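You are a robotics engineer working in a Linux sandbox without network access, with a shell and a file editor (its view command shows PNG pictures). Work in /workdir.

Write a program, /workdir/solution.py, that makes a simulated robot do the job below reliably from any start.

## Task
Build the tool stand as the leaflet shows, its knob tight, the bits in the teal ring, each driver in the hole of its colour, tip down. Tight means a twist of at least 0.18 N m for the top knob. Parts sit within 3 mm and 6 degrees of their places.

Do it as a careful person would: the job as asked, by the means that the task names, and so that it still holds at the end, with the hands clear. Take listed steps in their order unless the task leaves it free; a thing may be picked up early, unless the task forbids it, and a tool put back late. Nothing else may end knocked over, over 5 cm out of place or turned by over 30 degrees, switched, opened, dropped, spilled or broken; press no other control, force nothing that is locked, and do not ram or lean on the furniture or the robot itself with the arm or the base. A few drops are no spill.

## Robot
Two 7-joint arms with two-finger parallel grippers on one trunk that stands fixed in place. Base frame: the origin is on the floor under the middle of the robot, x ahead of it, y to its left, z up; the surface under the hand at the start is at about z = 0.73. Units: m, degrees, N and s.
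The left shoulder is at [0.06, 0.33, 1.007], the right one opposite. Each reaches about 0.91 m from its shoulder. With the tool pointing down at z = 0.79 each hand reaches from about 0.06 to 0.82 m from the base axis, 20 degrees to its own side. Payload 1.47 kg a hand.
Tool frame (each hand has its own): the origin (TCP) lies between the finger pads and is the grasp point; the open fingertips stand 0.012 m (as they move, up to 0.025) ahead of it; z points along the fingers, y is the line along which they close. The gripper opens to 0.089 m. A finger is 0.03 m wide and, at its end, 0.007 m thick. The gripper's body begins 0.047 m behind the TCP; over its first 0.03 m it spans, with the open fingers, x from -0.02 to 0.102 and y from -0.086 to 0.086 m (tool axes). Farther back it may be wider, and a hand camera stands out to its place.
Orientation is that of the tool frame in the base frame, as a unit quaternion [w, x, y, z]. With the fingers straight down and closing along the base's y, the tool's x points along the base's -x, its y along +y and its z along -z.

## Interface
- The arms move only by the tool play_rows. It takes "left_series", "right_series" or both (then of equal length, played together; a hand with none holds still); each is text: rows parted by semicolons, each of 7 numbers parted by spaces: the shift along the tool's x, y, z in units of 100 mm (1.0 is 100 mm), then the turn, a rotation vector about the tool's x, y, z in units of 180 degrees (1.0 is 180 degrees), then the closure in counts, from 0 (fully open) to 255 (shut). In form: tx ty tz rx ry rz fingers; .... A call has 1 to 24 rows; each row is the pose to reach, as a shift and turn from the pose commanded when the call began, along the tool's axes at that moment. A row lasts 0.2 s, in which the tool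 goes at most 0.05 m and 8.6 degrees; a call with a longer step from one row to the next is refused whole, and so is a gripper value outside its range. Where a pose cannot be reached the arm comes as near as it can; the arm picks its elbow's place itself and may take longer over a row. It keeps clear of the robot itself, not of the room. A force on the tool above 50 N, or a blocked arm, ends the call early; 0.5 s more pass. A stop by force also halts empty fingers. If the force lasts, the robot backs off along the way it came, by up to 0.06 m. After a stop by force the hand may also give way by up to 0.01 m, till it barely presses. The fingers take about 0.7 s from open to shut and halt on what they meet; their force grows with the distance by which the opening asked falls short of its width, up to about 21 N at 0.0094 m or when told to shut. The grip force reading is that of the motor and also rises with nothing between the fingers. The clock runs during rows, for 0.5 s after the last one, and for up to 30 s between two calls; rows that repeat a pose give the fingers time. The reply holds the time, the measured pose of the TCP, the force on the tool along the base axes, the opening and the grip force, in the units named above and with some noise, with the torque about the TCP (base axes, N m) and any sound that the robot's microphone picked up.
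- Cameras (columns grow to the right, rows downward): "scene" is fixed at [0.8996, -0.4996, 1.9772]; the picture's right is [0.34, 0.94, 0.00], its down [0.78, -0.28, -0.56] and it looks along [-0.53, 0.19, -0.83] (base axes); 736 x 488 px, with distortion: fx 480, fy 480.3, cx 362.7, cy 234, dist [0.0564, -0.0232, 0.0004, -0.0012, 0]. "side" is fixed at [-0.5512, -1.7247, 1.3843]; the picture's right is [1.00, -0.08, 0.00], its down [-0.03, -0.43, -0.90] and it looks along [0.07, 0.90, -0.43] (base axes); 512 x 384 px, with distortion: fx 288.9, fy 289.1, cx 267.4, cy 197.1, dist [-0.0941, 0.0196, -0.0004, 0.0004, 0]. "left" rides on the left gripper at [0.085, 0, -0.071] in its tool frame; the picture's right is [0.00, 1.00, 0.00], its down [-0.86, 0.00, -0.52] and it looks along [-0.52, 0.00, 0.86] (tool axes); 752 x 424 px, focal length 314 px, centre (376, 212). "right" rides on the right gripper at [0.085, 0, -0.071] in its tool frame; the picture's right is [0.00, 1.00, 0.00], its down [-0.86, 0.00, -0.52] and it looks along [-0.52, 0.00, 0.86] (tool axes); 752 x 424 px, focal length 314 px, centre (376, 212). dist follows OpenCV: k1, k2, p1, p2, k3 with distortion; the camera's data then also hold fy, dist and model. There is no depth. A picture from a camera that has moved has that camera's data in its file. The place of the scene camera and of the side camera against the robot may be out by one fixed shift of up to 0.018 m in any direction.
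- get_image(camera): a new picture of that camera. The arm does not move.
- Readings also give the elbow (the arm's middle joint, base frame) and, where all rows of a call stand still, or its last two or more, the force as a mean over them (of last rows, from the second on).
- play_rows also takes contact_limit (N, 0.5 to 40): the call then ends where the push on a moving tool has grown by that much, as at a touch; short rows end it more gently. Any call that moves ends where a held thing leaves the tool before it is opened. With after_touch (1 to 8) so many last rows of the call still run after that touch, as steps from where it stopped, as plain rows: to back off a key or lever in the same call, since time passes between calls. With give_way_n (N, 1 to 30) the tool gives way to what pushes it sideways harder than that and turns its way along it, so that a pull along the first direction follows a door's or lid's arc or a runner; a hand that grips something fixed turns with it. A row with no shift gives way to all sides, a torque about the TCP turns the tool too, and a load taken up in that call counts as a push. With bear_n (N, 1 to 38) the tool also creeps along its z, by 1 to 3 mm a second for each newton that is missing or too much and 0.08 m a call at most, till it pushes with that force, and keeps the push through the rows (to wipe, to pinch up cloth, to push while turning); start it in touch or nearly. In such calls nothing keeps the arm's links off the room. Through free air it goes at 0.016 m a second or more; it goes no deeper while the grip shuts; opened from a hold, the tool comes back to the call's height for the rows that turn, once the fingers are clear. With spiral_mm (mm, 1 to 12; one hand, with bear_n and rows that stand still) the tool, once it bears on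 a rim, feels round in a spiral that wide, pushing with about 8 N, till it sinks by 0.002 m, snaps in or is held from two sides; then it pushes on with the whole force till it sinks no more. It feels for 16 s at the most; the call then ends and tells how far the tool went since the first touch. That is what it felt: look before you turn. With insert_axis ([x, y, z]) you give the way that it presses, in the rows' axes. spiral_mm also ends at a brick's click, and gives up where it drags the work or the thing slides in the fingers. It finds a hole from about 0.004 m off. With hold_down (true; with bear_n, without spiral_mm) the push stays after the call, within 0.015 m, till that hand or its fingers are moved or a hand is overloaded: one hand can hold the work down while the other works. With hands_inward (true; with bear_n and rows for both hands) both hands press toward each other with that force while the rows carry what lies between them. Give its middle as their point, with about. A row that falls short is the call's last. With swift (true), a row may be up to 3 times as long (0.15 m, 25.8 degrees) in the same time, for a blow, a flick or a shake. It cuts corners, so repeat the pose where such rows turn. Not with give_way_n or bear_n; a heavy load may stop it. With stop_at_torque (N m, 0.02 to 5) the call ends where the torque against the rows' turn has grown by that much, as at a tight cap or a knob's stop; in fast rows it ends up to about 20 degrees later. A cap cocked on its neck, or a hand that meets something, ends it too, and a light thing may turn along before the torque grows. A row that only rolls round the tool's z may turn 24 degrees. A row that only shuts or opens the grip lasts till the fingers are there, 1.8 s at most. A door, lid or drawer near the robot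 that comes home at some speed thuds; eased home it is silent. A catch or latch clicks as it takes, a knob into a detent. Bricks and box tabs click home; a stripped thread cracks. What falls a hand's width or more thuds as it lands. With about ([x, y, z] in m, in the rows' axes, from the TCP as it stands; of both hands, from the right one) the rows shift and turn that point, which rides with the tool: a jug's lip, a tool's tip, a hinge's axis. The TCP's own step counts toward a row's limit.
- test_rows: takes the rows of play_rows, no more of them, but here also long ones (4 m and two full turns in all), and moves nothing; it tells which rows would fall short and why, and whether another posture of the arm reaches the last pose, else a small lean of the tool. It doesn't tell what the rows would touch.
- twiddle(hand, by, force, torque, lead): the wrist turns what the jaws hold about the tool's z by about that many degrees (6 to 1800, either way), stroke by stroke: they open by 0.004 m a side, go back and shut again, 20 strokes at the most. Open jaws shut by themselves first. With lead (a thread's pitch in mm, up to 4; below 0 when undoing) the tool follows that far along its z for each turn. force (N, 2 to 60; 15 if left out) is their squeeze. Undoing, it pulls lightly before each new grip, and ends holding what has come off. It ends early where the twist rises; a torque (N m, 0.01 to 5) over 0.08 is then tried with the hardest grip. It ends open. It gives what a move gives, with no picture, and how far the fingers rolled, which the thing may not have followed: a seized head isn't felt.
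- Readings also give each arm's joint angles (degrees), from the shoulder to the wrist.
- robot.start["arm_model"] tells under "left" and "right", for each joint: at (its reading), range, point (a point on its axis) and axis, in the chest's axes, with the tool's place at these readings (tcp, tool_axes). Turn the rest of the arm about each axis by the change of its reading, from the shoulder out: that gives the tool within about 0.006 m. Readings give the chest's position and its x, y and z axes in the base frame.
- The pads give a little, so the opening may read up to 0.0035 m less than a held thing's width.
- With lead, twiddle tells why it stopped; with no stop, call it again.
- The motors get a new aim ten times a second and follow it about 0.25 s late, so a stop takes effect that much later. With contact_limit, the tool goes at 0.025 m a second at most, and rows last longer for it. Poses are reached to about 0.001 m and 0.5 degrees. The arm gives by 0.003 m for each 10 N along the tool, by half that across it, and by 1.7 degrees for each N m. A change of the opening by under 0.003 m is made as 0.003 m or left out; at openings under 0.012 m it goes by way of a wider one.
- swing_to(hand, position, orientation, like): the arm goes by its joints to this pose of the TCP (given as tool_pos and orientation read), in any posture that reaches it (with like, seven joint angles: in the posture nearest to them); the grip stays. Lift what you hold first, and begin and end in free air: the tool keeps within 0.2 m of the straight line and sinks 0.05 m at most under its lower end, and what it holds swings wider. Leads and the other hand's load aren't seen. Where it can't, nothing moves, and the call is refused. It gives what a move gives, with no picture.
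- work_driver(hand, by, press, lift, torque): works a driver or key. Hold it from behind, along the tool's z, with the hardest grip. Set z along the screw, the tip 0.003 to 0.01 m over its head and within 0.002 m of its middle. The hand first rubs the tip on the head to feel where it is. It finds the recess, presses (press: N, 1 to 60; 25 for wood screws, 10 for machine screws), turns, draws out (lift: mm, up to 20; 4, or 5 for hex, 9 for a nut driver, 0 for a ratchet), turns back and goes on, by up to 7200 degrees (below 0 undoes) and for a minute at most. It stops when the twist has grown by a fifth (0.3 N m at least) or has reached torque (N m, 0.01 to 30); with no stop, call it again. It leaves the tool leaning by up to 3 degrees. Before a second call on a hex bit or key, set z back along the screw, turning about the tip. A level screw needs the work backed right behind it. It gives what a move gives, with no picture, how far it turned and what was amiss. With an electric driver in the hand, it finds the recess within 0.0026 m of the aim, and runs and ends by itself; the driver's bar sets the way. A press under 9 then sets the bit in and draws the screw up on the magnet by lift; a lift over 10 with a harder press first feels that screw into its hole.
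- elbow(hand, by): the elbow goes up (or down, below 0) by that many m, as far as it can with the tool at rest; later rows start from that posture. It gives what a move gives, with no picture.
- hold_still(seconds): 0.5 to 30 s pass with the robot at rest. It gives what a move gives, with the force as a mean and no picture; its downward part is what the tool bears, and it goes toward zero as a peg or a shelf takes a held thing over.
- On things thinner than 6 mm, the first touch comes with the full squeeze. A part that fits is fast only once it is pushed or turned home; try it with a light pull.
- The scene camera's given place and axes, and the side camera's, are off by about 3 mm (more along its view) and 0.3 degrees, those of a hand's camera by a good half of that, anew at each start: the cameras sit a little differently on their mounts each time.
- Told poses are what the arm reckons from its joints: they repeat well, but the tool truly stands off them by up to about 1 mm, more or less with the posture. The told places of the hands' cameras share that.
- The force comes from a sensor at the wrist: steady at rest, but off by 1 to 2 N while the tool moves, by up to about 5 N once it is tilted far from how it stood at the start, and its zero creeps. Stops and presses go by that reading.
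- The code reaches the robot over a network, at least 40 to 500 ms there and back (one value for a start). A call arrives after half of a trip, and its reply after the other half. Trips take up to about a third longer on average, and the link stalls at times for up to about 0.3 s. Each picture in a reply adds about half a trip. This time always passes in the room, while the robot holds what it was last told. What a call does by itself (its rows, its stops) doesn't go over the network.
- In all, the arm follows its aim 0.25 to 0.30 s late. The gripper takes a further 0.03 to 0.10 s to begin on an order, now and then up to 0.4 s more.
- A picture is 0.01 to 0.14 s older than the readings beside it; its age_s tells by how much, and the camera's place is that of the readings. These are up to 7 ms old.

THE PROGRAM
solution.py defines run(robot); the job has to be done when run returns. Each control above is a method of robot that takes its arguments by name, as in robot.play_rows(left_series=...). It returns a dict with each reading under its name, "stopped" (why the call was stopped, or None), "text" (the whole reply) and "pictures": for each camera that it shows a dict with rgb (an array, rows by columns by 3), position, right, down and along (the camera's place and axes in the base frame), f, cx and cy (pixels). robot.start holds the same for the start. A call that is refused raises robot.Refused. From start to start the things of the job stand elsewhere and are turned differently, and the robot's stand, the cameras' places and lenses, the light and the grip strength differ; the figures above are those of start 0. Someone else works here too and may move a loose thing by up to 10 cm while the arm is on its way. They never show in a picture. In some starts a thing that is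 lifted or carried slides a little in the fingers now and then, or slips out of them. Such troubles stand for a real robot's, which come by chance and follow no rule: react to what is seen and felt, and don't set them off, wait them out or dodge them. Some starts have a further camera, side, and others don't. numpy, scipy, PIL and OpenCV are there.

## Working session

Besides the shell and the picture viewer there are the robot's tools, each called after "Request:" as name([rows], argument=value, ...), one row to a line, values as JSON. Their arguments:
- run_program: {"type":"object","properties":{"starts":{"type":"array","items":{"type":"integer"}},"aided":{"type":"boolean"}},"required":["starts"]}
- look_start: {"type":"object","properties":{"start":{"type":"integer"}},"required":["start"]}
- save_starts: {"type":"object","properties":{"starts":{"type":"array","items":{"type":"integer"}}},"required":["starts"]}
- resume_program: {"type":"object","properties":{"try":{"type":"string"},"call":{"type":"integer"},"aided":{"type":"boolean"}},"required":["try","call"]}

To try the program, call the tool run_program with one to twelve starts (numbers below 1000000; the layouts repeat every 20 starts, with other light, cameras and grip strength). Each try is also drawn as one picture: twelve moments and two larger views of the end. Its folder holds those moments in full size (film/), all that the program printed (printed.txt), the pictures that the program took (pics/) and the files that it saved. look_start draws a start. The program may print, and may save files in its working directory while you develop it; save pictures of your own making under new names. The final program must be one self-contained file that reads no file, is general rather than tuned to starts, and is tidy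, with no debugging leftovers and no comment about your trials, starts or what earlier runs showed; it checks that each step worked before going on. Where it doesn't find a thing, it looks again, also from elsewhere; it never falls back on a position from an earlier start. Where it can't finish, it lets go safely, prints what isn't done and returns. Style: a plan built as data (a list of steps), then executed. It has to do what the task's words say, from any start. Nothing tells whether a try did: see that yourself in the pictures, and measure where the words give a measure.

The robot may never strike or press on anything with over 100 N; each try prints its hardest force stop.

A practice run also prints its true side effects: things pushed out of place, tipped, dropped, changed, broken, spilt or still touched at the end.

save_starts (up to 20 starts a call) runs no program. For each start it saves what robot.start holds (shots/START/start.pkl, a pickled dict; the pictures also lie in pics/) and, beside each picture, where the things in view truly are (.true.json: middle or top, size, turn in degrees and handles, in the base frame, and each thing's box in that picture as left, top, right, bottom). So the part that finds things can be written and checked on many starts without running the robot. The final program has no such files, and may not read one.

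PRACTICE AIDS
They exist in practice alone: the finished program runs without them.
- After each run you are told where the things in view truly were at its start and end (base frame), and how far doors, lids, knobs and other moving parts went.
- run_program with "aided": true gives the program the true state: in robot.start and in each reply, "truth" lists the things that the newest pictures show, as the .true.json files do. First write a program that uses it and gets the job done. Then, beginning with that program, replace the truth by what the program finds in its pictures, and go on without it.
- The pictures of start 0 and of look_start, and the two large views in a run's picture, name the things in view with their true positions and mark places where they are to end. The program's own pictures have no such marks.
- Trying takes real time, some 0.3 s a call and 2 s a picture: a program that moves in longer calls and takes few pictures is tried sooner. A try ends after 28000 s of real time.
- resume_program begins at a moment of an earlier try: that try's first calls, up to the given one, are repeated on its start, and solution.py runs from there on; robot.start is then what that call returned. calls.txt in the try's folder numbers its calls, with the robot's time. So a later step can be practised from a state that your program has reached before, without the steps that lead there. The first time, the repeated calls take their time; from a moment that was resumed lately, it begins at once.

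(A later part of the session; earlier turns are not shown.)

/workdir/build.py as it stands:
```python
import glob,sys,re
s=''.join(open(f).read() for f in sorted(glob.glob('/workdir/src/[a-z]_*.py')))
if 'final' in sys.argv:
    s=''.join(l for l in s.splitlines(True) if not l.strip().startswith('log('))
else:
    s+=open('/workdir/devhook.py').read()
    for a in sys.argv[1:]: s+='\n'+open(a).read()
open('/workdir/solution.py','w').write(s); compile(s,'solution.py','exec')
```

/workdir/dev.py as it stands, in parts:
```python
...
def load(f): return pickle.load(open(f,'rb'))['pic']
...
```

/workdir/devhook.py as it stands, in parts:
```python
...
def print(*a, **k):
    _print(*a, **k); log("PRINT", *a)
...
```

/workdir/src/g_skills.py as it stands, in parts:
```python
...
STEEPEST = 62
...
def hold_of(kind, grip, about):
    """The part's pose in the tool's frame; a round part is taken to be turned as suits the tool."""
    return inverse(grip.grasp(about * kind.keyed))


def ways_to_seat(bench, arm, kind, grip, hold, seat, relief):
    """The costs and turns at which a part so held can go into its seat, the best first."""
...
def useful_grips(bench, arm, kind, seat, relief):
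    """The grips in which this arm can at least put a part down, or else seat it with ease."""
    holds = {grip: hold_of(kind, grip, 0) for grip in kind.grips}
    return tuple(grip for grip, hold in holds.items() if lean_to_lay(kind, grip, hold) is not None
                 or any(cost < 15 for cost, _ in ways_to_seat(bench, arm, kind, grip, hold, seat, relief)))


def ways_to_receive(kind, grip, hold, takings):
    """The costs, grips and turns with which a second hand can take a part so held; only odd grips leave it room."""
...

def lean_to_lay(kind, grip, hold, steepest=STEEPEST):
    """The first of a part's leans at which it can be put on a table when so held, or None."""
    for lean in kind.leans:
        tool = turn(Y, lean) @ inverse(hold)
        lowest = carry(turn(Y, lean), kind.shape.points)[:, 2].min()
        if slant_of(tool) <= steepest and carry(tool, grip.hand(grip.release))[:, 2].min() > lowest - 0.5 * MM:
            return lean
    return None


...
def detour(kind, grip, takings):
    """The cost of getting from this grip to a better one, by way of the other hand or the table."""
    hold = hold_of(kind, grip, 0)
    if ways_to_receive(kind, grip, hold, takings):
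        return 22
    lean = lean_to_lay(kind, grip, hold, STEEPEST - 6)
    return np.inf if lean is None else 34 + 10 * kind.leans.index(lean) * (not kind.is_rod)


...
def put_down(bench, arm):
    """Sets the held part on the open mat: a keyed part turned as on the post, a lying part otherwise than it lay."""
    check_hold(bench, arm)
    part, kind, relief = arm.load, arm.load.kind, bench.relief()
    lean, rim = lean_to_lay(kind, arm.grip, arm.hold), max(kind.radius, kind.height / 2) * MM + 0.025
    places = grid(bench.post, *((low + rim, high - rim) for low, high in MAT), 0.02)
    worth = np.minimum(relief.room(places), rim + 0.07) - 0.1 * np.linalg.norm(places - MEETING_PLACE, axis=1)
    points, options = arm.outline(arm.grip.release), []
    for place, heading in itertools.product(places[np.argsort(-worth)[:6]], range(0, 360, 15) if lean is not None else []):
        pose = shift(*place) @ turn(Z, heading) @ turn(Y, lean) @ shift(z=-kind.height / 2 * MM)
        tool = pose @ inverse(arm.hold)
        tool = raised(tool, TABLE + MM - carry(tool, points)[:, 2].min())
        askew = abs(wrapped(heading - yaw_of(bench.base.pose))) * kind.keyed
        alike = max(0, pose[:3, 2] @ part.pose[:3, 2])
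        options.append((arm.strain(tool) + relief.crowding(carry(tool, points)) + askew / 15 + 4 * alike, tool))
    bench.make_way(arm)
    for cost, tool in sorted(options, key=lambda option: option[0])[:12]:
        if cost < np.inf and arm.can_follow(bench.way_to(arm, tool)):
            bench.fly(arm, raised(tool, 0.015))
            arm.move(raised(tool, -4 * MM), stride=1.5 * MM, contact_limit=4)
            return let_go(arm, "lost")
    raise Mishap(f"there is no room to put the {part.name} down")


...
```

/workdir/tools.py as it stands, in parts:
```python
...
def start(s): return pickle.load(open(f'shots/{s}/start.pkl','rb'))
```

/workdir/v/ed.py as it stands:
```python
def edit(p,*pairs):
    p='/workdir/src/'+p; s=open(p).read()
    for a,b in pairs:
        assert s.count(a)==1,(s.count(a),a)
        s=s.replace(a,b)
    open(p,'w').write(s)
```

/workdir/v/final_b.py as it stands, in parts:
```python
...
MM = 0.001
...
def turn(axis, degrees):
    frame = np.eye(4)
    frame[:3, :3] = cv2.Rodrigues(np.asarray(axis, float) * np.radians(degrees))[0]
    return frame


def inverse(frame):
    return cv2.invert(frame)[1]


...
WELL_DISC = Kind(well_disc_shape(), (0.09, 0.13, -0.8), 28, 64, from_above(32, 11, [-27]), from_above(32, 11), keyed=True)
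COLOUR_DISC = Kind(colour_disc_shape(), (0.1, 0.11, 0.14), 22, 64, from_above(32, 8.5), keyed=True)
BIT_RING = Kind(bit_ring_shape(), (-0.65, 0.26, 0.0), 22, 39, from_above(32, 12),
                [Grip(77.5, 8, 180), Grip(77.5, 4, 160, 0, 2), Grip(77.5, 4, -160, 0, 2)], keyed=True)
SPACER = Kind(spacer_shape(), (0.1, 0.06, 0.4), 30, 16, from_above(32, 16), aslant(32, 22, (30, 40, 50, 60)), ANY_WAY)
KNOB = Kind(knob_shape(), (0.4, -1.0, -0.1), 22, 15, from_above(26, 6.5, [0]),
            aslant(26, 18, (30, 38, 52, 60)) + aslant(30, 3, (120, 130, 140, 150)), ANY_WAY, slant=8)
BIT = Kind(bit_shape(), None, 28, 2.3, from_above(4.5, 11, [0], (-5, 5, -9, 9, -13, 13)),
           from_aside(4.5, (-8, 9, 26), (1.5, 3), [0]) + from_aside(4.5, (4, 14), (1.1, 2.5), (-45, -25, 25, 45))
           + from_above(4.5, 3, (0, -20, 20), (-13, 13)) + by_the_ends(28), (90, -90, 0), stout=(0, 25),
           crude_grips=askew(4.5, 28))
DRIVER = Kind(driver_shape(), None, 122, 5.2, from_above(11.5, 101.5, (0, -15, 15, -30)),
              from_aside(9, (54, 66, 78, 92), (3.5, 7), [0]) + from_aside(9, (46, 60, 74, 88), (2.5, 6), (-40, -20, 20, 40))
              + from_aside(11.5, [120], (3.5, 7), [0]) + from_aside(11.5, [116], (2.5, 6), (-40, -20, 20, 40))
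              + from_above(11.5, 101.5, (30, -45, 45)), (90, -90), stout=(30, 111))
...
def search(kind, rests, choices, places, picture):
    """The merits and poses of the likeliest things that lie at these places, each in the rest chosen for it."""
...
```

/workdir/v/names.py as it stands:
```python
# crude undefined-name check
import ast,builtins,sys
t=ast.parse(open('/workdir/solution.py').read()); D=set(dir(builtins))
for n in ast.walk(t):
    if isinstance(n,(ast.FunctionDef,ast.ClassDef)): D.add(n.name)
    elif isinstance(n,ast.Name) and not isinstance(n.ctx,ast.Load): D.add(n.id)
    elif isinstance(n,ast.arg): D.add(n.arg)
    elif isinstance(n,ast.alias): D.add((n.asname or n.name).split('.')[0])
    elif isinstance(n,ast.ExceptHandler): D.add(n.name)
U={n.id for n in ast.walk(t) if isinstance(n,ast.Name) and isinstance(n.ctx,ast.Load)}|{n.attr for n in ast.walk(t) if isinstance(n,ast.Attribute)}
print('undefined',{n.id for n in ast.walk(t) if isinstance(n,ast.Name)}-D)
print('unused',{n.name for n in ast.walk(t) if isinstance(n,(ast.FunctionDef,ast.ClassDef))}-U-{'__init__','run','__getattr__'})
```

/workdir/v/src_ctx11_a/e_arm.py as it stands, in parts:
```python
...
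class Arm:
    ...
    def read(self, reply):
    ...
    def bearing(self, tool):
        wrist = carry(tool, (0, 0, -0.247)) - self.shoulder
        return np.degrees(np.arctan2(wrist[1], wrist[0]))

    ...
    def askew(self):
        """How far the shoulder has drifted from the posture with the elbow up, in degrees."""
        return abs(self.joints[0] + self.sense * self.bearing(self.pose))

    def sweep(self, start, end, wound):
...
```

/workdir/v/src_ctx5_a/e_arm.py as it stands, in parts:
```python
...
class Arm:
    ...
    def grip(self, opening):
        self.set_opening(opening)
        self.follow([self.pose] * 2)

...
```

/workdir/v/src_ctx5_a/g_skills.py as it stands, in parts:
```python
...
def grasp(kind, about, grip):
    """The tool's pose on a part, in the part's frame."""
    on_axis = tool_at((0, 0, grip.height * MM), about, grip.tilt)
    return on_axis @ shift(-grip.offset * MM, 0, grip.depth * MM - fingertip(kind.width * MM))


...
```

View /workdir/v/end0.png

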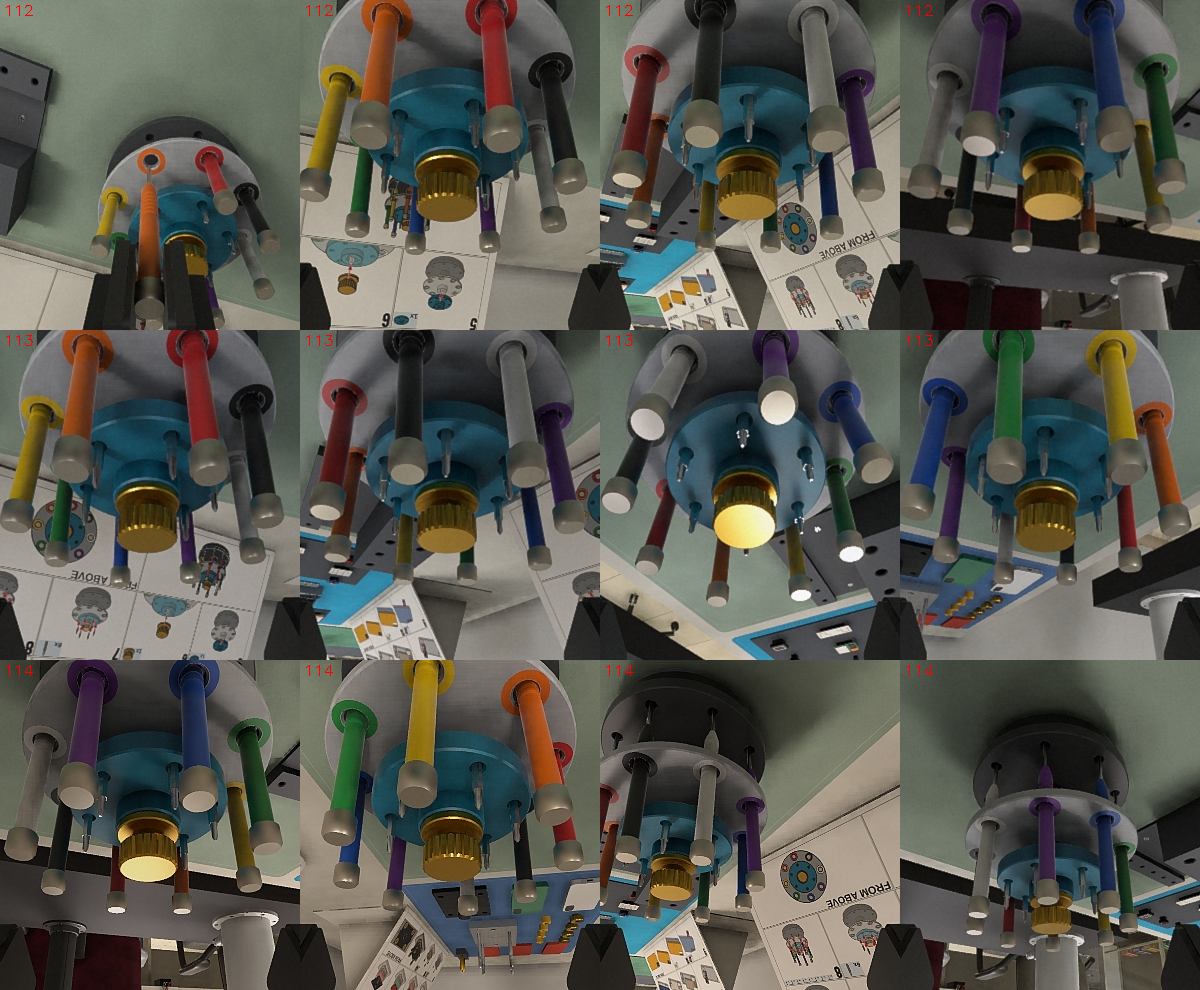

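View /workdir/v/end1.png

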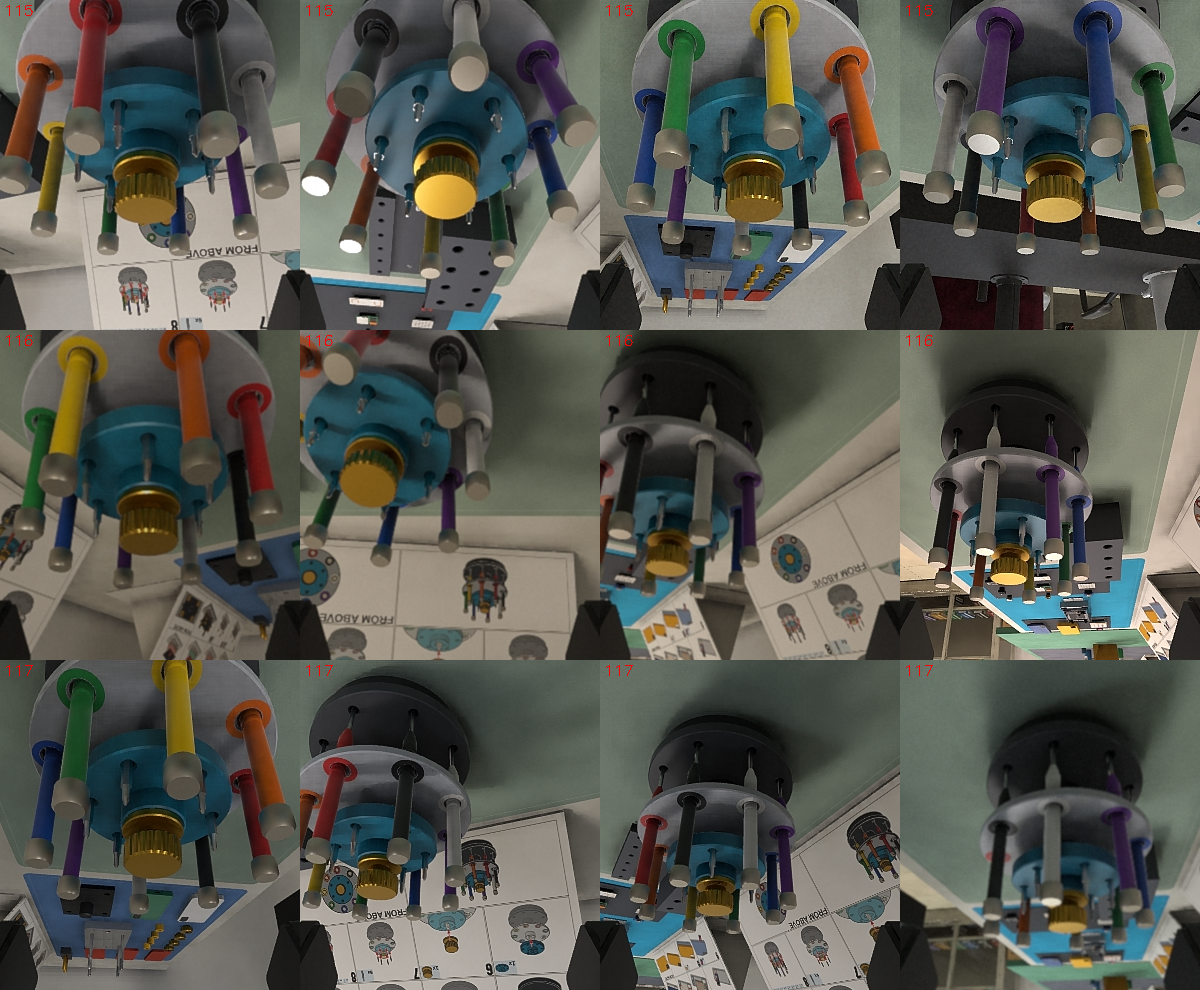

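View /workdir/v/end2.png

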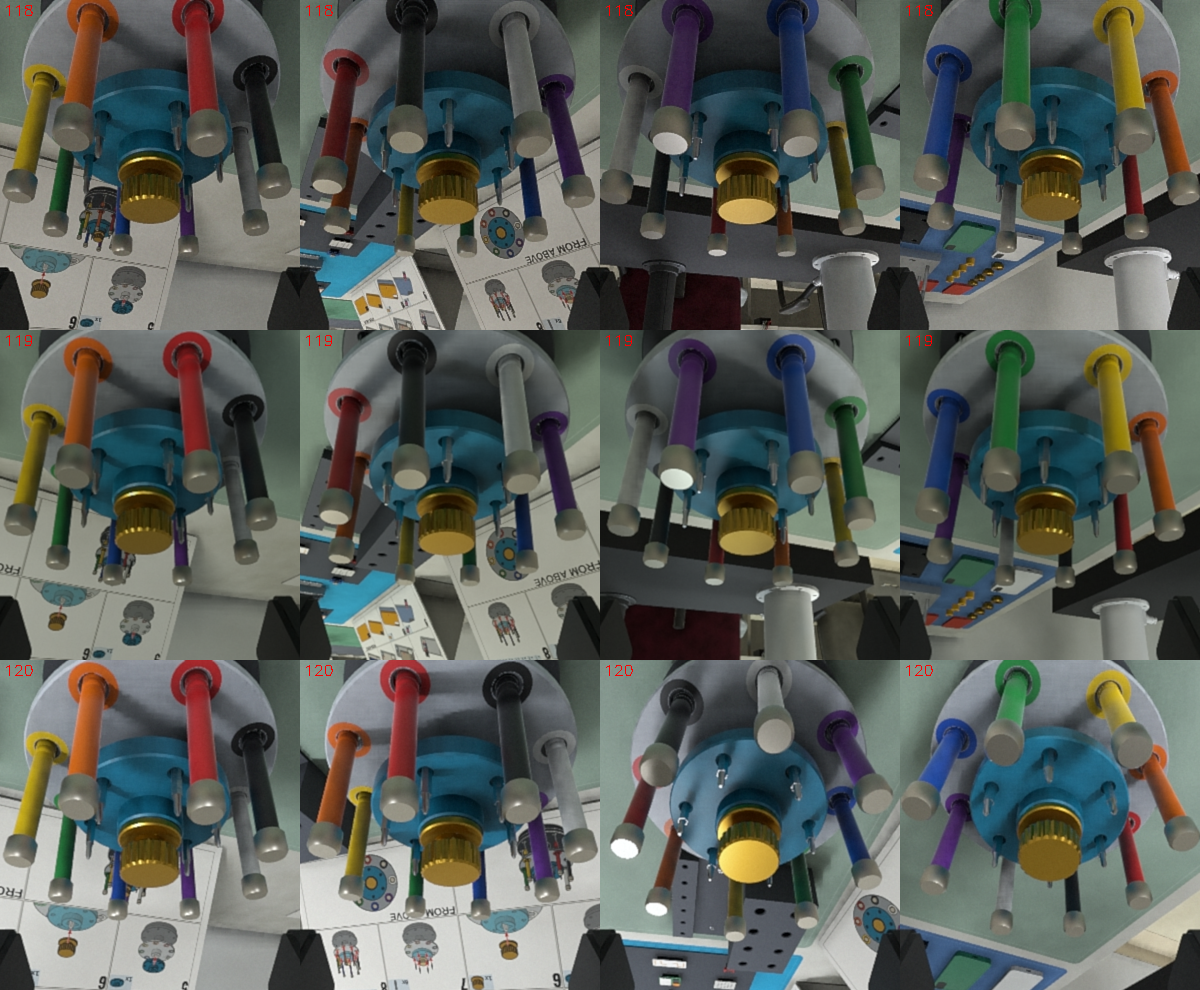

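View /workdir/v/end3.png

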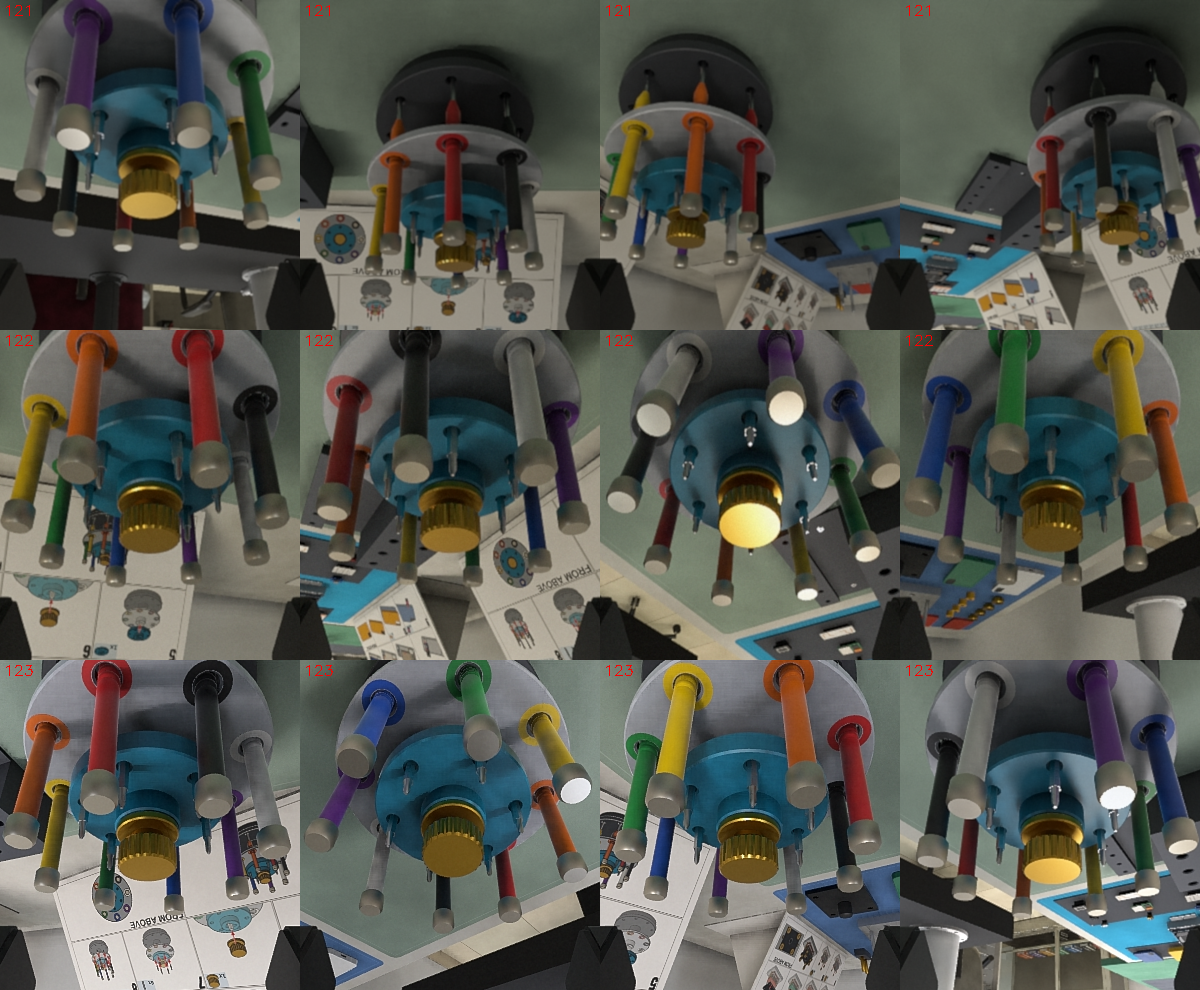

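```bash
cd /workdir && python3 build.py && python3 v/names.py; ls runs/038_start113/pics/*.png | wc -l; ls runs/038_start113/pics/*.png | sed 's/.*\///; s/.png//' | tr '\n' ' '
```

```text
undefined {'STATE'}
unused set()
148
000_left 000_right 000_scene 000_side 007_left 009_right 014_right 019_left 024_left 027_left 030_left 035_left 039_left 046_left 054_right 056_right 059_right 064_right 067_right 074_right 081_left 084_left 086_left 090_left 094_left 097_left 100_left 106_left 108_left 111_left 115_left 118_left 124_left 126_left 132_right 134_right 137_right 141_right 144_right 149_right 152_right 156_right 160_right 164_right 167_right 172_right 176_right 181_right 183_right 192_right 195_right 197_right 200_right 203_right 206_right 210_right 213_right 216_right 219_right 226_left 233_right 239_right 247_right 256_right 259_right 262_right 265_right 268_right 272_right 275_right 282_left 290_right 294_right 308_right 324_right 331_right 334_right 383_left 394_left 401_left 412_right 419_right 429_right 435_right 443_right 450_right 453_right 457_right 461_right 465_right 472_right 482_right 488_right 494_right 497_right 501_right 504_right 519_right 524_right 528_right 531_right 545_right 549_right 553_right 556_right 559_right 563_right 566_right 573_left 577_left 581_left 584_left 589_right 610_left 624_left 630_left 637_left 640_left 643_left 646_left 650_left 653_left 657_left 660_left 663_left 666_left 673_right 676_right 681_right 687_right 696_right 702_right 710_right 716_right 724_right 730_right 739_right 745_right 753_right 759_right 769_right 776_right 784_right 790_right 797_right 800_right 803_right 806_right 
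```

Request:
run_program(starts=[113], aided=true)

```text
start 113: the program ran to its end; ended at 1012 s after 463 calls; force stops 0; side effects: none; picture: runs/039_start113/film.png
truly, at the start (base frame, m): well disc middle [0.381, 0.133, 0.744], turned 69.0 degrees; spacer tube middle [0.349, -0.131, 0.745], turned -38.0 degrees; colour disc middle [0.577, 0.203, 0.741], turned -22.0 degrees; bit ring middle [0.392, -0.243, 0.741], turned -167.0 degrees; precision driver middle [0.614, -0.177, 0.795], turned -90.0 degrees; precision driver middle [0.576, -0.213, 0.795], turned -90.0 degrees; precision driver middle [0.614, -0.249, 0.795], turned -90.0 degrees; precision driver middle [0.576, -0.141, 0.795], turned -90.0 degrees; precision driver middle [0.576, -0.249, 0.795], turned -90.0 degrees; precision driver middle [0.614, -0.213, 0.795], turned -90.0 degrees; precision driver middle [0.576, -0.177, 0.795], turned -90.0 degrees; precision driver middle [0.614, -0.141, 0.795], turned -90.0 degrees; spare bit middle [0.498, -0.132, 0.748], turned -90.0 degrees; spare bit middle [0.498, -0.157, 0.748], turned -90.0 degrees; spare bit middle [0.498, -0.182, 0.748], turned -90.0 degrees; spare bit middle [0.498, -0.207, 0.748], turned -90.0 degrees
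truly, at the end (base frame, m): well disc middle [0.54, 0.01, 0.762], turned -90.0 degrees; spacer tube middle [0.54, 0.011, 0.791], turned -128.0 degrees; colour disc middle [0.54, 0.01, 0.817], turned -90.0 degrees; bit ring middle [0.54, 0.01, 0.839], turned -90.0 degrees; precision driver middle [0.488, 0.01, 0.813], turned -80.0 degrees; precision driver middle [0.502, -0.027, 0.813], turned -54.0 degrees; precision driver middle [0.541, -0.044, 0.813], turned -111.0 degrees; precision driver middle [0.577, -0.027, 0.813], turned -101.0 degrees; precision driver middle [0.594, 0.01, 0.813], turned -50.0 degrees; precision driver middle [0.578, 0.048, 0.813], turned -30.0 degrees; precision driver middle [0.54, 0.064, 0.813], turned -89.0 degrees; precision driver middle [0.502, 0.048, 0.813], turned -70.0 degrees; spare bit middle [0.556, 0.037, 0.846], turned -140.0 degrees; spare bit middle [0.571, 0.01, 0.846], turned -179.0 degrees; spare bit middle [0.525, 0.038, 0.846], turned -80.0 degrees; spare bit middle [0.51, 0.01, 0.846], turned -10.0 degrees
put bit 5 in the teal ring: the bit 5 slipped out of the fingers
```

```bash
cd /workdir && python3 - <<'EOF'
import cv2,numpy as np,json
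d='runs/038_start113/pics/'
ns='275_right 282_left 290_right 294_right 308_right 324_right 331_right 334_right 383_left 394_left 401_left 412_right'.split()
t=[]
for n in ns:
    im=cv2.resize(cv2.imread(d+n+'.png'),None,fx=0.55,fy=0.55,interpolation=cv2.INTER_AREA); cv2.putText(im,n,(3,15),0,0.5,(0,0,255),1); t.append(im)
    j=json.load(open(d+n+'.json')); print(n,np.round(j['position'],3),np.round(j['along'],2))
cv2.imwrite('v/m.png',np.vstack([np.hstack(t[i:i+3]) for i in range(0,12,3)]))
EOF
sed -n 262,420p runs/038_start113/calls.txt | awk '{printf "%s:%s:%s ", $1,$2,substr($4,1,4)}'
```

```text
275_right [ 0.441 -0.347  0.864] [ 0.45  0.77 -0.45]
282_left [0.674 0.121 0.916] [-0.68 -0.58 -0.45]
290_right [ 0.511 -0.042  0.944] [ 0.23 -0.38 -0.9 ]
294_right [ 0.437 -0.268  0.89 ] [ 0.44  0.77 -0.45]
308_right [ 0.466 -0.095  0.87 ] [ 0.17 -0.49 -0.85]
324_right [ 0.248 -0.053  0.842] [ 0.89  0.   -0.45]
331_right [0.308 0.056 0.843] [ 0.45 -0.77 -0.45]
334_right [0.42  0.026 0.875] [-0.36 -0.62 -0.69]
383_left [ 0.562 -0.029  0.956] [-0.26  0.43 -0.86]
394_left [ 0.53  -0.041  0.963] [-0.05  0.51 -0.86]
401_left [ 0.588 -0.007  0.963] [-0.43  0.29 -0.86]
412_right [ 0.45  -0.125  0.871] [ 0.26 -0.45 -0.86]
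262:702.3:play 263:704.0:play 264:707.2:test 265:707.5:test 266:710.1:play 267:712.8:play 268:713.0:get_ 269:715.7:play 270:717.1:play 271:718.4:play 272:718.7:test 273:718.9:test 274:719.2:test 275:719.4:test 276:719.6:test 277:720.1:test 278:723.2:play 279:726.5:play 280:727.9:play 281:729.6:play 282:730.2:test 283:732.4:play 284:732.6:get_ 285:736.9:play 286:738.0:play 287:738.3:test 288:742.6:play 289:742.8:get_ 290:743.1:test 291:745.9:play 292:746.1:get_ 293:746.4:test 294:753.7:test 295:753.9:test 296:754.1:test 297:754.4:test 298:754.6:test 299:754.8:test 300:755.0:test 301:755.3:test 302:755.5:test 303:755.7:test 304:755.9:test 305:756.1:test 306:756.3:test 307:756.6:test 308:756.8:test 309:757.0:test 310:757.2:test 311:757.4:test 312:757.6:test 313:757.9:test 314:758.1:test 315:758.3:test 316:758.5:test 317:758.7:test 318:758.9:test 319:759.1:test 320:759.4:test 321:759.6:test 322:759.8:test 323:760.0:test 324:760.2:test 325:760.5:test 326:760.7:test 327:760.9:test 328:761.1:test 329:761.3:test 330:765.5:play 331:771.7:swin 332:772.0:test 333:772.2:test 334:777.8:play 335:780.3:play 336:781.6:play 337:782.9:play 338:783.2:test 339:787.7:play 340:787.9:get_ 341:792.3:play 342:793.6:play 343:795.0:play 344:795.9:play 345:797.5:play 346:798.9:play 347:800.6:play 348:801.3:test 349:802.3:play 350:804.5:play 351:804.7:get_ 352:806.9:play 353:808.4:play 354:809.7:play 355:810.9:play 356:812.9:play 357:814.6:play 358:814.8:get_ 359:817.1:play 360:818.4:play 361:820.0:play 362:821.1:play 363:828.1:play 364:829.3:swin 365:829.6:test 366:829.8:test 367:834.2:play 368:834.4:get_ 369:837.1:play 370:838.4:play 371:839.6:play 372:839.8:test 373:845.6:play 374:846.7:play 375:846.8:get_ 376:850.0:play 377:852.7:play 378:854.1:play 379:855.8:play 380:858.1:test 381:858.4:test 382:859.4:play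 383:864.5:play 384:864.7:get_ 385:867.4:play 386:868.8:play 387:869.9:play 388:870.2:test 389:874.4:play 390:874.6:get_ 391:878.8:play 392:880.1:play 393:881.8:play 394:883.8:test 395:884.1:test 396:885.0:play 397:888.2:play 398:888.4:get_ 399:891.3:play 400:892.6:play 401:894.1:play 402:895.8:play 403:896.4:test 404:899.0:play 405:899.2:get_ 406:899.5:test 407:901.9:play 408:902.1:get_ 409:902.5:test 410:908.1:play 411:909.4:play 412:909.6:get_ 413:909.9:test 414:912.7:play 415:912.9:get_ 416:930.9:test 417:937.2:play 418:939.5:play 419:939.7:get_ 420:942.0:play 
```

View /workdir/v/m.png

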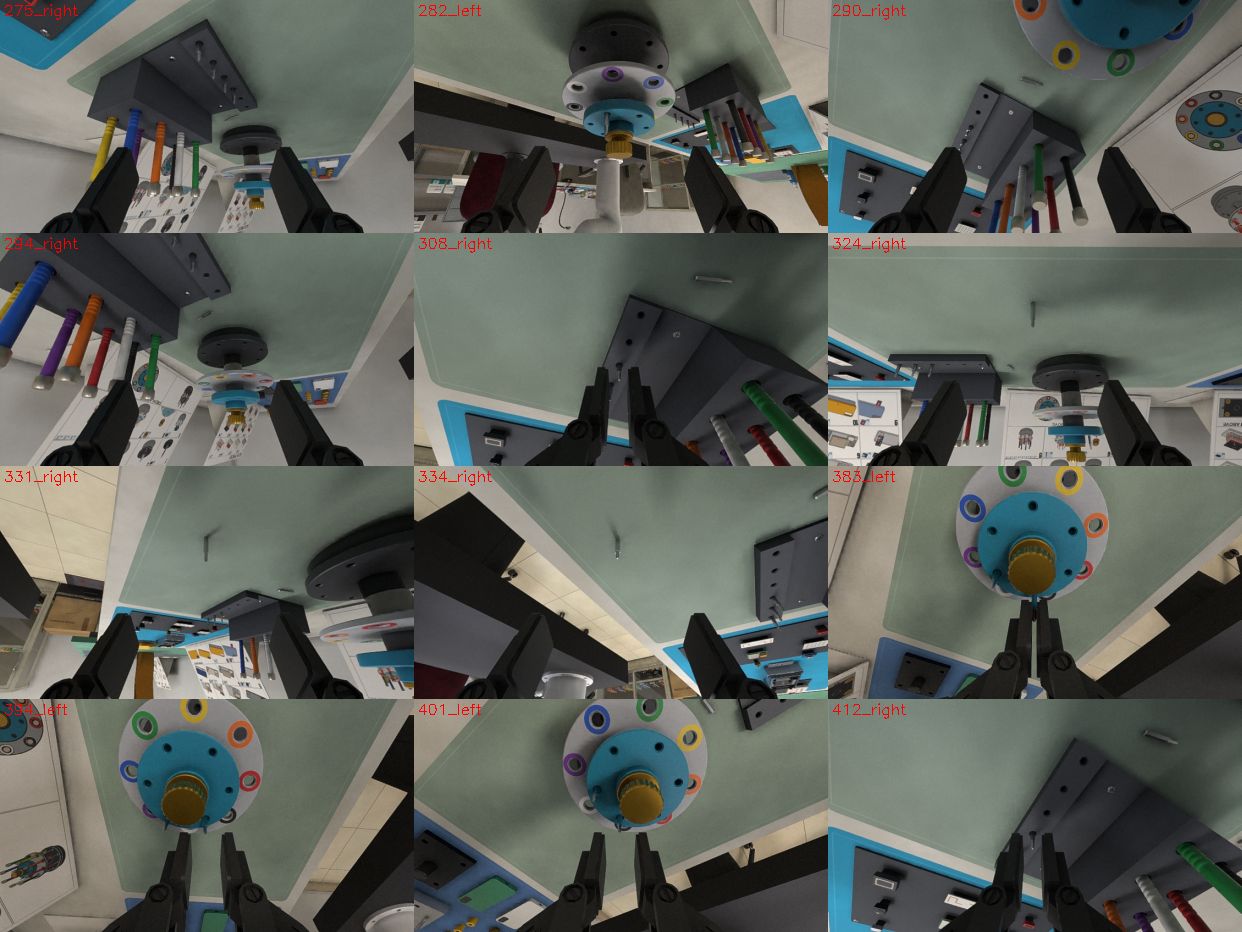

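```bash
cd /workdir && python3 - <<'EOF'
import cv2,numpy as np,json
d='runs/038_start113/pics/'
ns='176_right 181_right 183_right 192_right 195_right 197_right 216_right 219_right 226_left 233_right 239_right 247_right 256_right 259_right 262_right'.split()
t=[]
for n in ns:
    im=cv2.resize(cv2.imread(d+n+'.png'),None,fx=0.5,fy=0.5,interpolation=cv2.INTER_AREA); cv2.putText(im,n,(3,15),0,0.5,(0,0,255),1); t.append(im)
cv2.imwrite('v/m.png',np.vstack([np.hstack(t[i:i+3]) for i in range(0,15,3)]))
EOF
sed -n 170,262p runs/038_start113/calls.txt | awk '{printf "%s:%s:%s ", $1,int($2),substr($4,1,2)}'
```

```text
170:522:te 171:524:pl 172:525:ge 173:525:te 174:530:pl 175:530:ge 176:530:te 177:533:pl 178:533:ge 179:533:te 180:537:pl 181:537:ge 182:537:te 183:539:pl 184:540:ge 185:545:pl 186:548:pl 187:549:sw 188:550:te 189:555:pl 190:557:pl 191:557:ge 192:565:pl 193:567:pl 194:567:te 195:567:te 196:572:pl 197:572:ge 198:575:pl 199:576:pl 200:577:pl 201:578:te 202:581:pl 203:582:ge 204:586:pl 205:588:pl 206:590:pl 207:593:te 208:593:te 209:596:pl 210:596:ge 211:599:pl 212:601:pl 213:602:pl 214:602:te 215:605:pl 216:607:pl 217:607:te 218:612:pl 219:612:ge 220:612:te 221:614:pl 222:615:ge 223:615:te 224:617:pl 225:617:ge 226:617:te 227:622:pl 228:622:ge 229:623:te 230:625:pl 231:626:ge 232:626:te 233:629:pl 234:629:ge 235:630:te 236:632:pl 237:632:ge 238:638:pl 239:641:pl 240:642:sw 241:642:te 242:648:pl 243:649:pl 244:650:ge 245:657:te 246:658:te 247:663:pl 248:665:pl 249:665:te 250:669:pl 251:669:ge 252:670:te 253:675:pl 254:678:pl 255:678:ge 256:685:te 257:691:pl 258:694:pl 259:696:pl 260:697:pl 261:701:pl 262:702:pl 
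```

View /workdir/v/m.png

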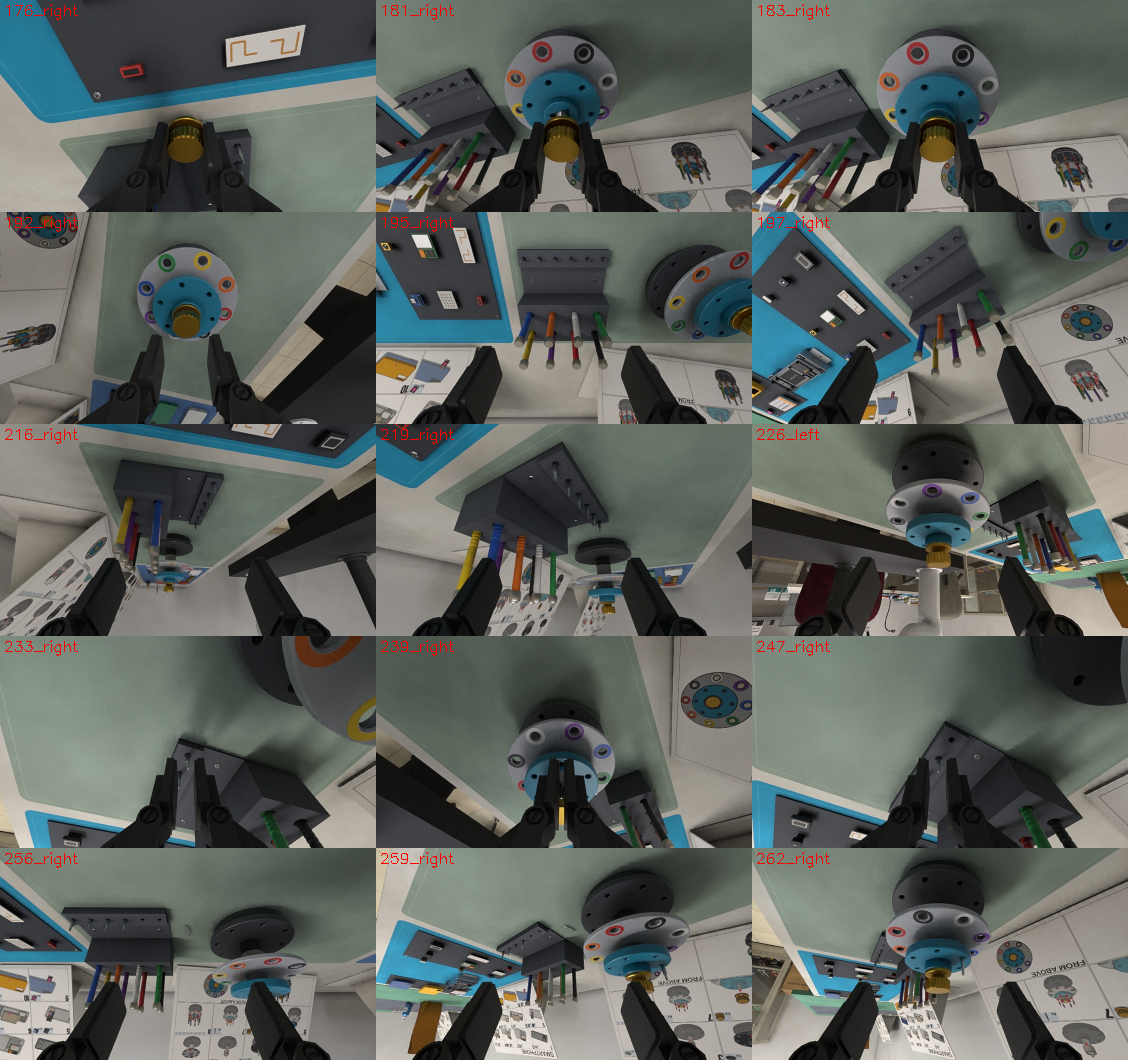

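```bash
cd /workdir && cat > solution.py <<'EOF'
def run(robot):
    for k in ("right_tool_pos","right_orientation","right_joint angles","right_elbow","right_opening","left_joint angles"): print(k, robot.start[k])
    for j in robot.start.get("arm_model",{}).get("right",{}).get("joints",[]): print(j["range"])
EOF
grep -n "askew" src/*.py; python3 - <<'EOF'
import pickle,glob
d=pickle.load(open(glob.glob('/workdir/shots/*/start.pkl')[0],'rb'))
m=d['arm_model']['right']
print([j['range'] for j in (m['joints'] if isinstance(m,dict) else m)])
EOF
```

```text
src/b_parts.py:225:def askew(width, length):
src/b_parts.py:276:           crude_grips=askew(4.5, 28))
src/e_arm.py:134:    def askew(self):
src/f_bench.py:215:        if arm.askew > 50 and arm.load is None:
src/f_bench.py:257:        if arm.askew > 15 or not self.resting(arm):
src/g_skills.py:353:        askew = abs(wrapped(heading - yaw_of(bench.base.pose))) * kind.keyed
src/g_skills.py:355:        options.append((arm.strain(tool) + relief.crowding(carry(tool, points)) + askew / 15 + 4 * alike, tool))Traceback (most recent call last):
  File "<stdin>", line 4, in <module>
KeyError: 'joints'
```

Request:
resume_program(try="038_start113", call=271, aided=true)

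```text
start 113: the program ran to its end; ended at 718 s after 0 calls; force stops 0; side effects: wd bit2 is still touched; picture: runs/040_start113/film.png
truly, at the start (base frame, m): well disc middle [0.381, 0.133, 0.744], turned 69.0 degrees; spacer tube middle [0.349, -0.131, 0.745], turned -38.0 degrees; colour disc middle [0.577, 0.203, 0.741], turned -22.0 degrees; bit ring middle [0.392, -0.243, 0.741], turned -167.0 degrees; precision driver middle [0.614, -0.177, 0.795], turned -90.0 degrees; precision driver middle [0.576, -0.213, 0.795], turned -90.0 degrees; precision driver middle [0.614, -0.249, 0.795], turned -90.0 degrees; precision driver middle [0.576, -0.141, 0.795], turned -90.0 degrees; precision driver middle [0.576, -0.249, 0.795], turned -90.0 degrees; precision driver middle [0.614, -0.213, 0.795], turned -90.0 degrees; precision driver middle [0.576, -0.177, 0.795], turned -90.0 degrees; precision driver middle [0.614, -0.141, 0.795], turned -90.0 degrees; spare bit middle [0.498, -0.132, 0.748], turned -90.0 degrees; spare bit middle [0.498, -0.157, 0.748], turned -90.0 degrees; spare bit middle [0.498, -0.182, 0.748], turned -90.0 degrees; spare bit middle [0.498, -0.207, 0.748], turned -90.0 degrees
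truly, at the end (base frame, m): well disc middle [0.54, 0.01, 0.762], turned -89.0 degrees; spacer tube middle [0.54, 0.011, 0.791], turned -127.0 degrees; colour disc middle [0.54, 0.01, 0.817], turned -89.0 degrees; bit ring middle [0.54, 0.01, 0.839], turned -90.0 degrees; precision driver middle [0.614, -0.177, 0.795], turned -90.0 degrees; precision driver middle [0.576, -0.213, 0.795], turned -90.0 degrees; precision driver middle [0.614, -0.249, 0.795], turned -90.0 degrees; precision driver middle [0.576, -0.141, 0.795], turned -90.0 degrees; precision driver middle [0.576, -0.249, 0.795], turned -90.0 degrees; precision driver middle [0.614, -0.213, 0.795], turned -90.0 degrees; precision driver middle [0.576, -0.177, 0.795], turned -90.0 degrees; precision driver middle [0.614, -0.141, 0.795], turned -90.0 degrees; spare bit middle [0.555, 0.037, 0.846], turned -139.0 degrees; spare bit middle [0.539, -0.092, 0.732], turned 104.0 degrees; spare bit middle [0.498, -0.183, 0.769], turned -90.0 degrees; spare bit middle [0.498, -0.207, 0.748], turned -90.0 degrees
right_tool_pos [0.4953, -0.1751, 0.7893]
right_orientation [-0.001, 0.574, 0.819, 0.001]
right_joint angles [36.8, 42.1, -27.2, 92.0, -156.7, -51.6, 71.0]
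right_elbow [0.259, -0.2111, 1.1929]
right_opening 0.0041
left_joint angles [-20.0, -44.8, -0.1, 141.8, -0.3, 83.0, -144.8]
```

```bash
cd /workdir && python3 - <<'EOF'
import re,glob
n=0;tot=0
for f in sorted(glob.glob('runs/*/log.txt')):
    if int(f.split('/')[1][:3])<25: continue
    tot+=1
    seg={}
    for l in open(f):
        m=re.search(r'#(\d+) t\d+ (\w+) ([lr]) \[.*?\] o([\d.]+) .*J\[(.*?)\]',l)
        if m:
            J=eval(m[5]); fl=abs(J[4])>90 and J[5]<0
            a=m[3]
            if fl and a not in seg: seg[a]=[m[1],m[4],J,0]
            if fl: seg[a][3]+=1
            if not fl and a in seg: print(f.split('/')[1],a,seg.pop(a),'ended',m[1],m[2]); n+=1
    for a in seg: print(f.split('/')[1],a,seg[a],'to the end'); n+=1
print(n,tot)
EOF
```

```text
025_start34 r ['593', '0.0888', (-13, -7, 39, 154, -102, -1, -72), 1] ended 595 play15
028_start44 r ['881', '0.0888', (-6, 9, 3, 138, -125, -2, -58), 1] ended 884 play8
035_start81 r ['198', '0.0476', (-57, -54, 121, 118, 152, -4, -84), 1] ended 200 play13
036_start82 l ['144', '0.0315', (-7, 43, 34, 97, 170, -51, -103), 8] ended 152 swin1
037_start93 l ['428', '0.0116', (100, 46, -59, 128, 176, -18, -93), 6] ended 434 swin1
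5 51
```

```bash
cd /workdir && python3 - <<'EOF'
exec(open('v/ed.py').read())
edit('e_arm.py',('''        """How far the shoulder has drifted from the posture with the elbow up, in degrees."""
        return abs(self.joints[0] + self.sense * self.bearing(self.pose))
''','''        """How far the shoulder has drifted from the posture with the elbow up, or the wrist has flipped, in degrees."""
        shoulder, wrist = self.joints[0] + self.sense * self.bearing(self.pose), self.joints[4] * (self.joints[5] < 0)
        return max(abs(shoulder), abs(wrist))
'''))
edit('g_skills.py',
('''    holds = {grip: hold_of(kind, grip, 0) for grip in kind.grips}
    return tuple(grip for grip, hold in holds.items() if lean_to_lay(kind, grip, hold) is not None
                 or any(cost < 15 for cost, _ in ways_to_seat(bench, arm, kind, grip, hold, seat, relief)))
''','''    return tuple(grip for grip in kind.grips if lean_to_lay(kind, grip) is not None or any(
        cost < 15 for cost, _ in ways_to_seat(bench, arm, kind, grip, hold_of(kind, grip, 0), seat, relief)))
'''),
('''def lean_to_lay(kind, grip, hold, steepest=STEEPEST):
    """The first of a part's leans at which it can be put on a table when so held, or None."""
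    for lean in kind.leans:
        tool = turn(Y, lean) @ inverse(hold)
''','''def lean_to_lay(kind, grip, steepest=STEEPEST):
    """The first of a part's leans at which it can be put on a table in this grip, or None."""
    for lean in kind.leans:
        tool = turn(Y, lean) @ grip.grasp(0)
'''),
('''    hold = hold_of(kind, grip, 0)
    if ways_to_receive(kind, grip, hold, takings):
        return 22
    lean = lean_to_lay(kind, grip, hold, STEEPEST - 6)
''','''    if ways_to_receive(kind, grip, hold_of(kind, grip, 0), takings):
        return 22
    lean = lean_to_lay(kind, grip, STEEPEST - 6)
'''),
('lean_to_lay(kind, arm.grip, arm.hold)','lean_to_lay(kind, arm.grip)'))
EOF
python3 build.py && python3 v/names.py && python3 - <<'EOF'
import os; os.chdir('/tmp')
exec(open('/workdir/solution.py').read())
for name,k in (("bit",BIT),("driver",DRIVER),("spacer",SPACER),("knob",KNOB),("ring",BIT_RING),("well",WELL_DISC),("colour",COLOUR_DISC)):
    gs=[*k.grips,*k.odd_grips,*k.crude_grips]
    bad=[g for g in gs if lean_to_lay(k,g) is None]
    print(name,len(gs),len(bad),[ (g.height,g.tilt,g.offset,g.depth,g.roll,g.lean,detour(k,g,tuple(k.grips))) for g in bad if detour(k,g,tuple(k.grips))<np.inf][:12])
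EOF
```

```text
undefined {'STATE'}
unused set()
bit 537 54 [(-8, -90, np.float64(0.0), 3, 0, 0, 22), (-8, 90, np.float64(0.0), 3, 0, 0, 22), (4, -65, np.float64(-13.0), 2.5, 0, 0, 22)]
driver 107 57 [(54, -90, np.float64(0.0), 7, 0, 0, 22), (54, 90, np.float64(0.0), 7, 0, 0, 22), (66, -90, np.float64(0.0), 7, 0, 0, 22), (66, 90, np.float64(0.0), 7, 0, 0, 22), (78, -90, np.float64(0.0), 7, 0, 0, 22), (78, 90, np.float64(0.0), 7, 0, 0, 22), (46, -50, np.float64(-9.5), 6, 0, 0, 22), (46, 50, np.float64(9.5), 6, 0, 0, 22), (46, -70, np.float64(-9.5), 6, 0, 0, 22), (46, 70, np.float64(9.5), 6, 0, 0, 22), (46, -110, np.float64(9.5), 6, 0, 0, 22), (46, 110, np.float64(-9.5), 6, 0, 0, 22)]
spacer 26 0 []
knob 49 1 []
ring 5 0 []
well 3 0 []
colour 2 0 []
```

```bash
cd /workdir && python3 - <<'EOF'
exec(open('v/ed.py').read())
edit('g_skills.py',
('''def lean_to_lay(kind, grip, steepest=STEEPEST):
    """The first of a part's leans at which it can be put on a table in this grip, or None."""
    for lean in kind.leans:
''','''def lean_to_lay(kind, grip, steepest=STEEPEST, gaps=(0.5,)):
    """The first of a part's leans at which this grip gets it down to so many mm over a table, or None."""
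    for gap, lean in itertools.product(gaps, kind.leans):
'''),
('> lowest - 0.5 * MM:','> lowest - gap * MM:'),
('lean_to_lay(kind, arm.grip), max','lean_to_lay(kind, arm.grip, gaps=(0.5, 3)), max'))
EOF
python3 build.py final && python3 v/names.py && cp solution.py v/final_c.py && awk 'length>124 {print FNR": "length": "$0}' solution.py
```

```text
undefined set()
unused set()
```

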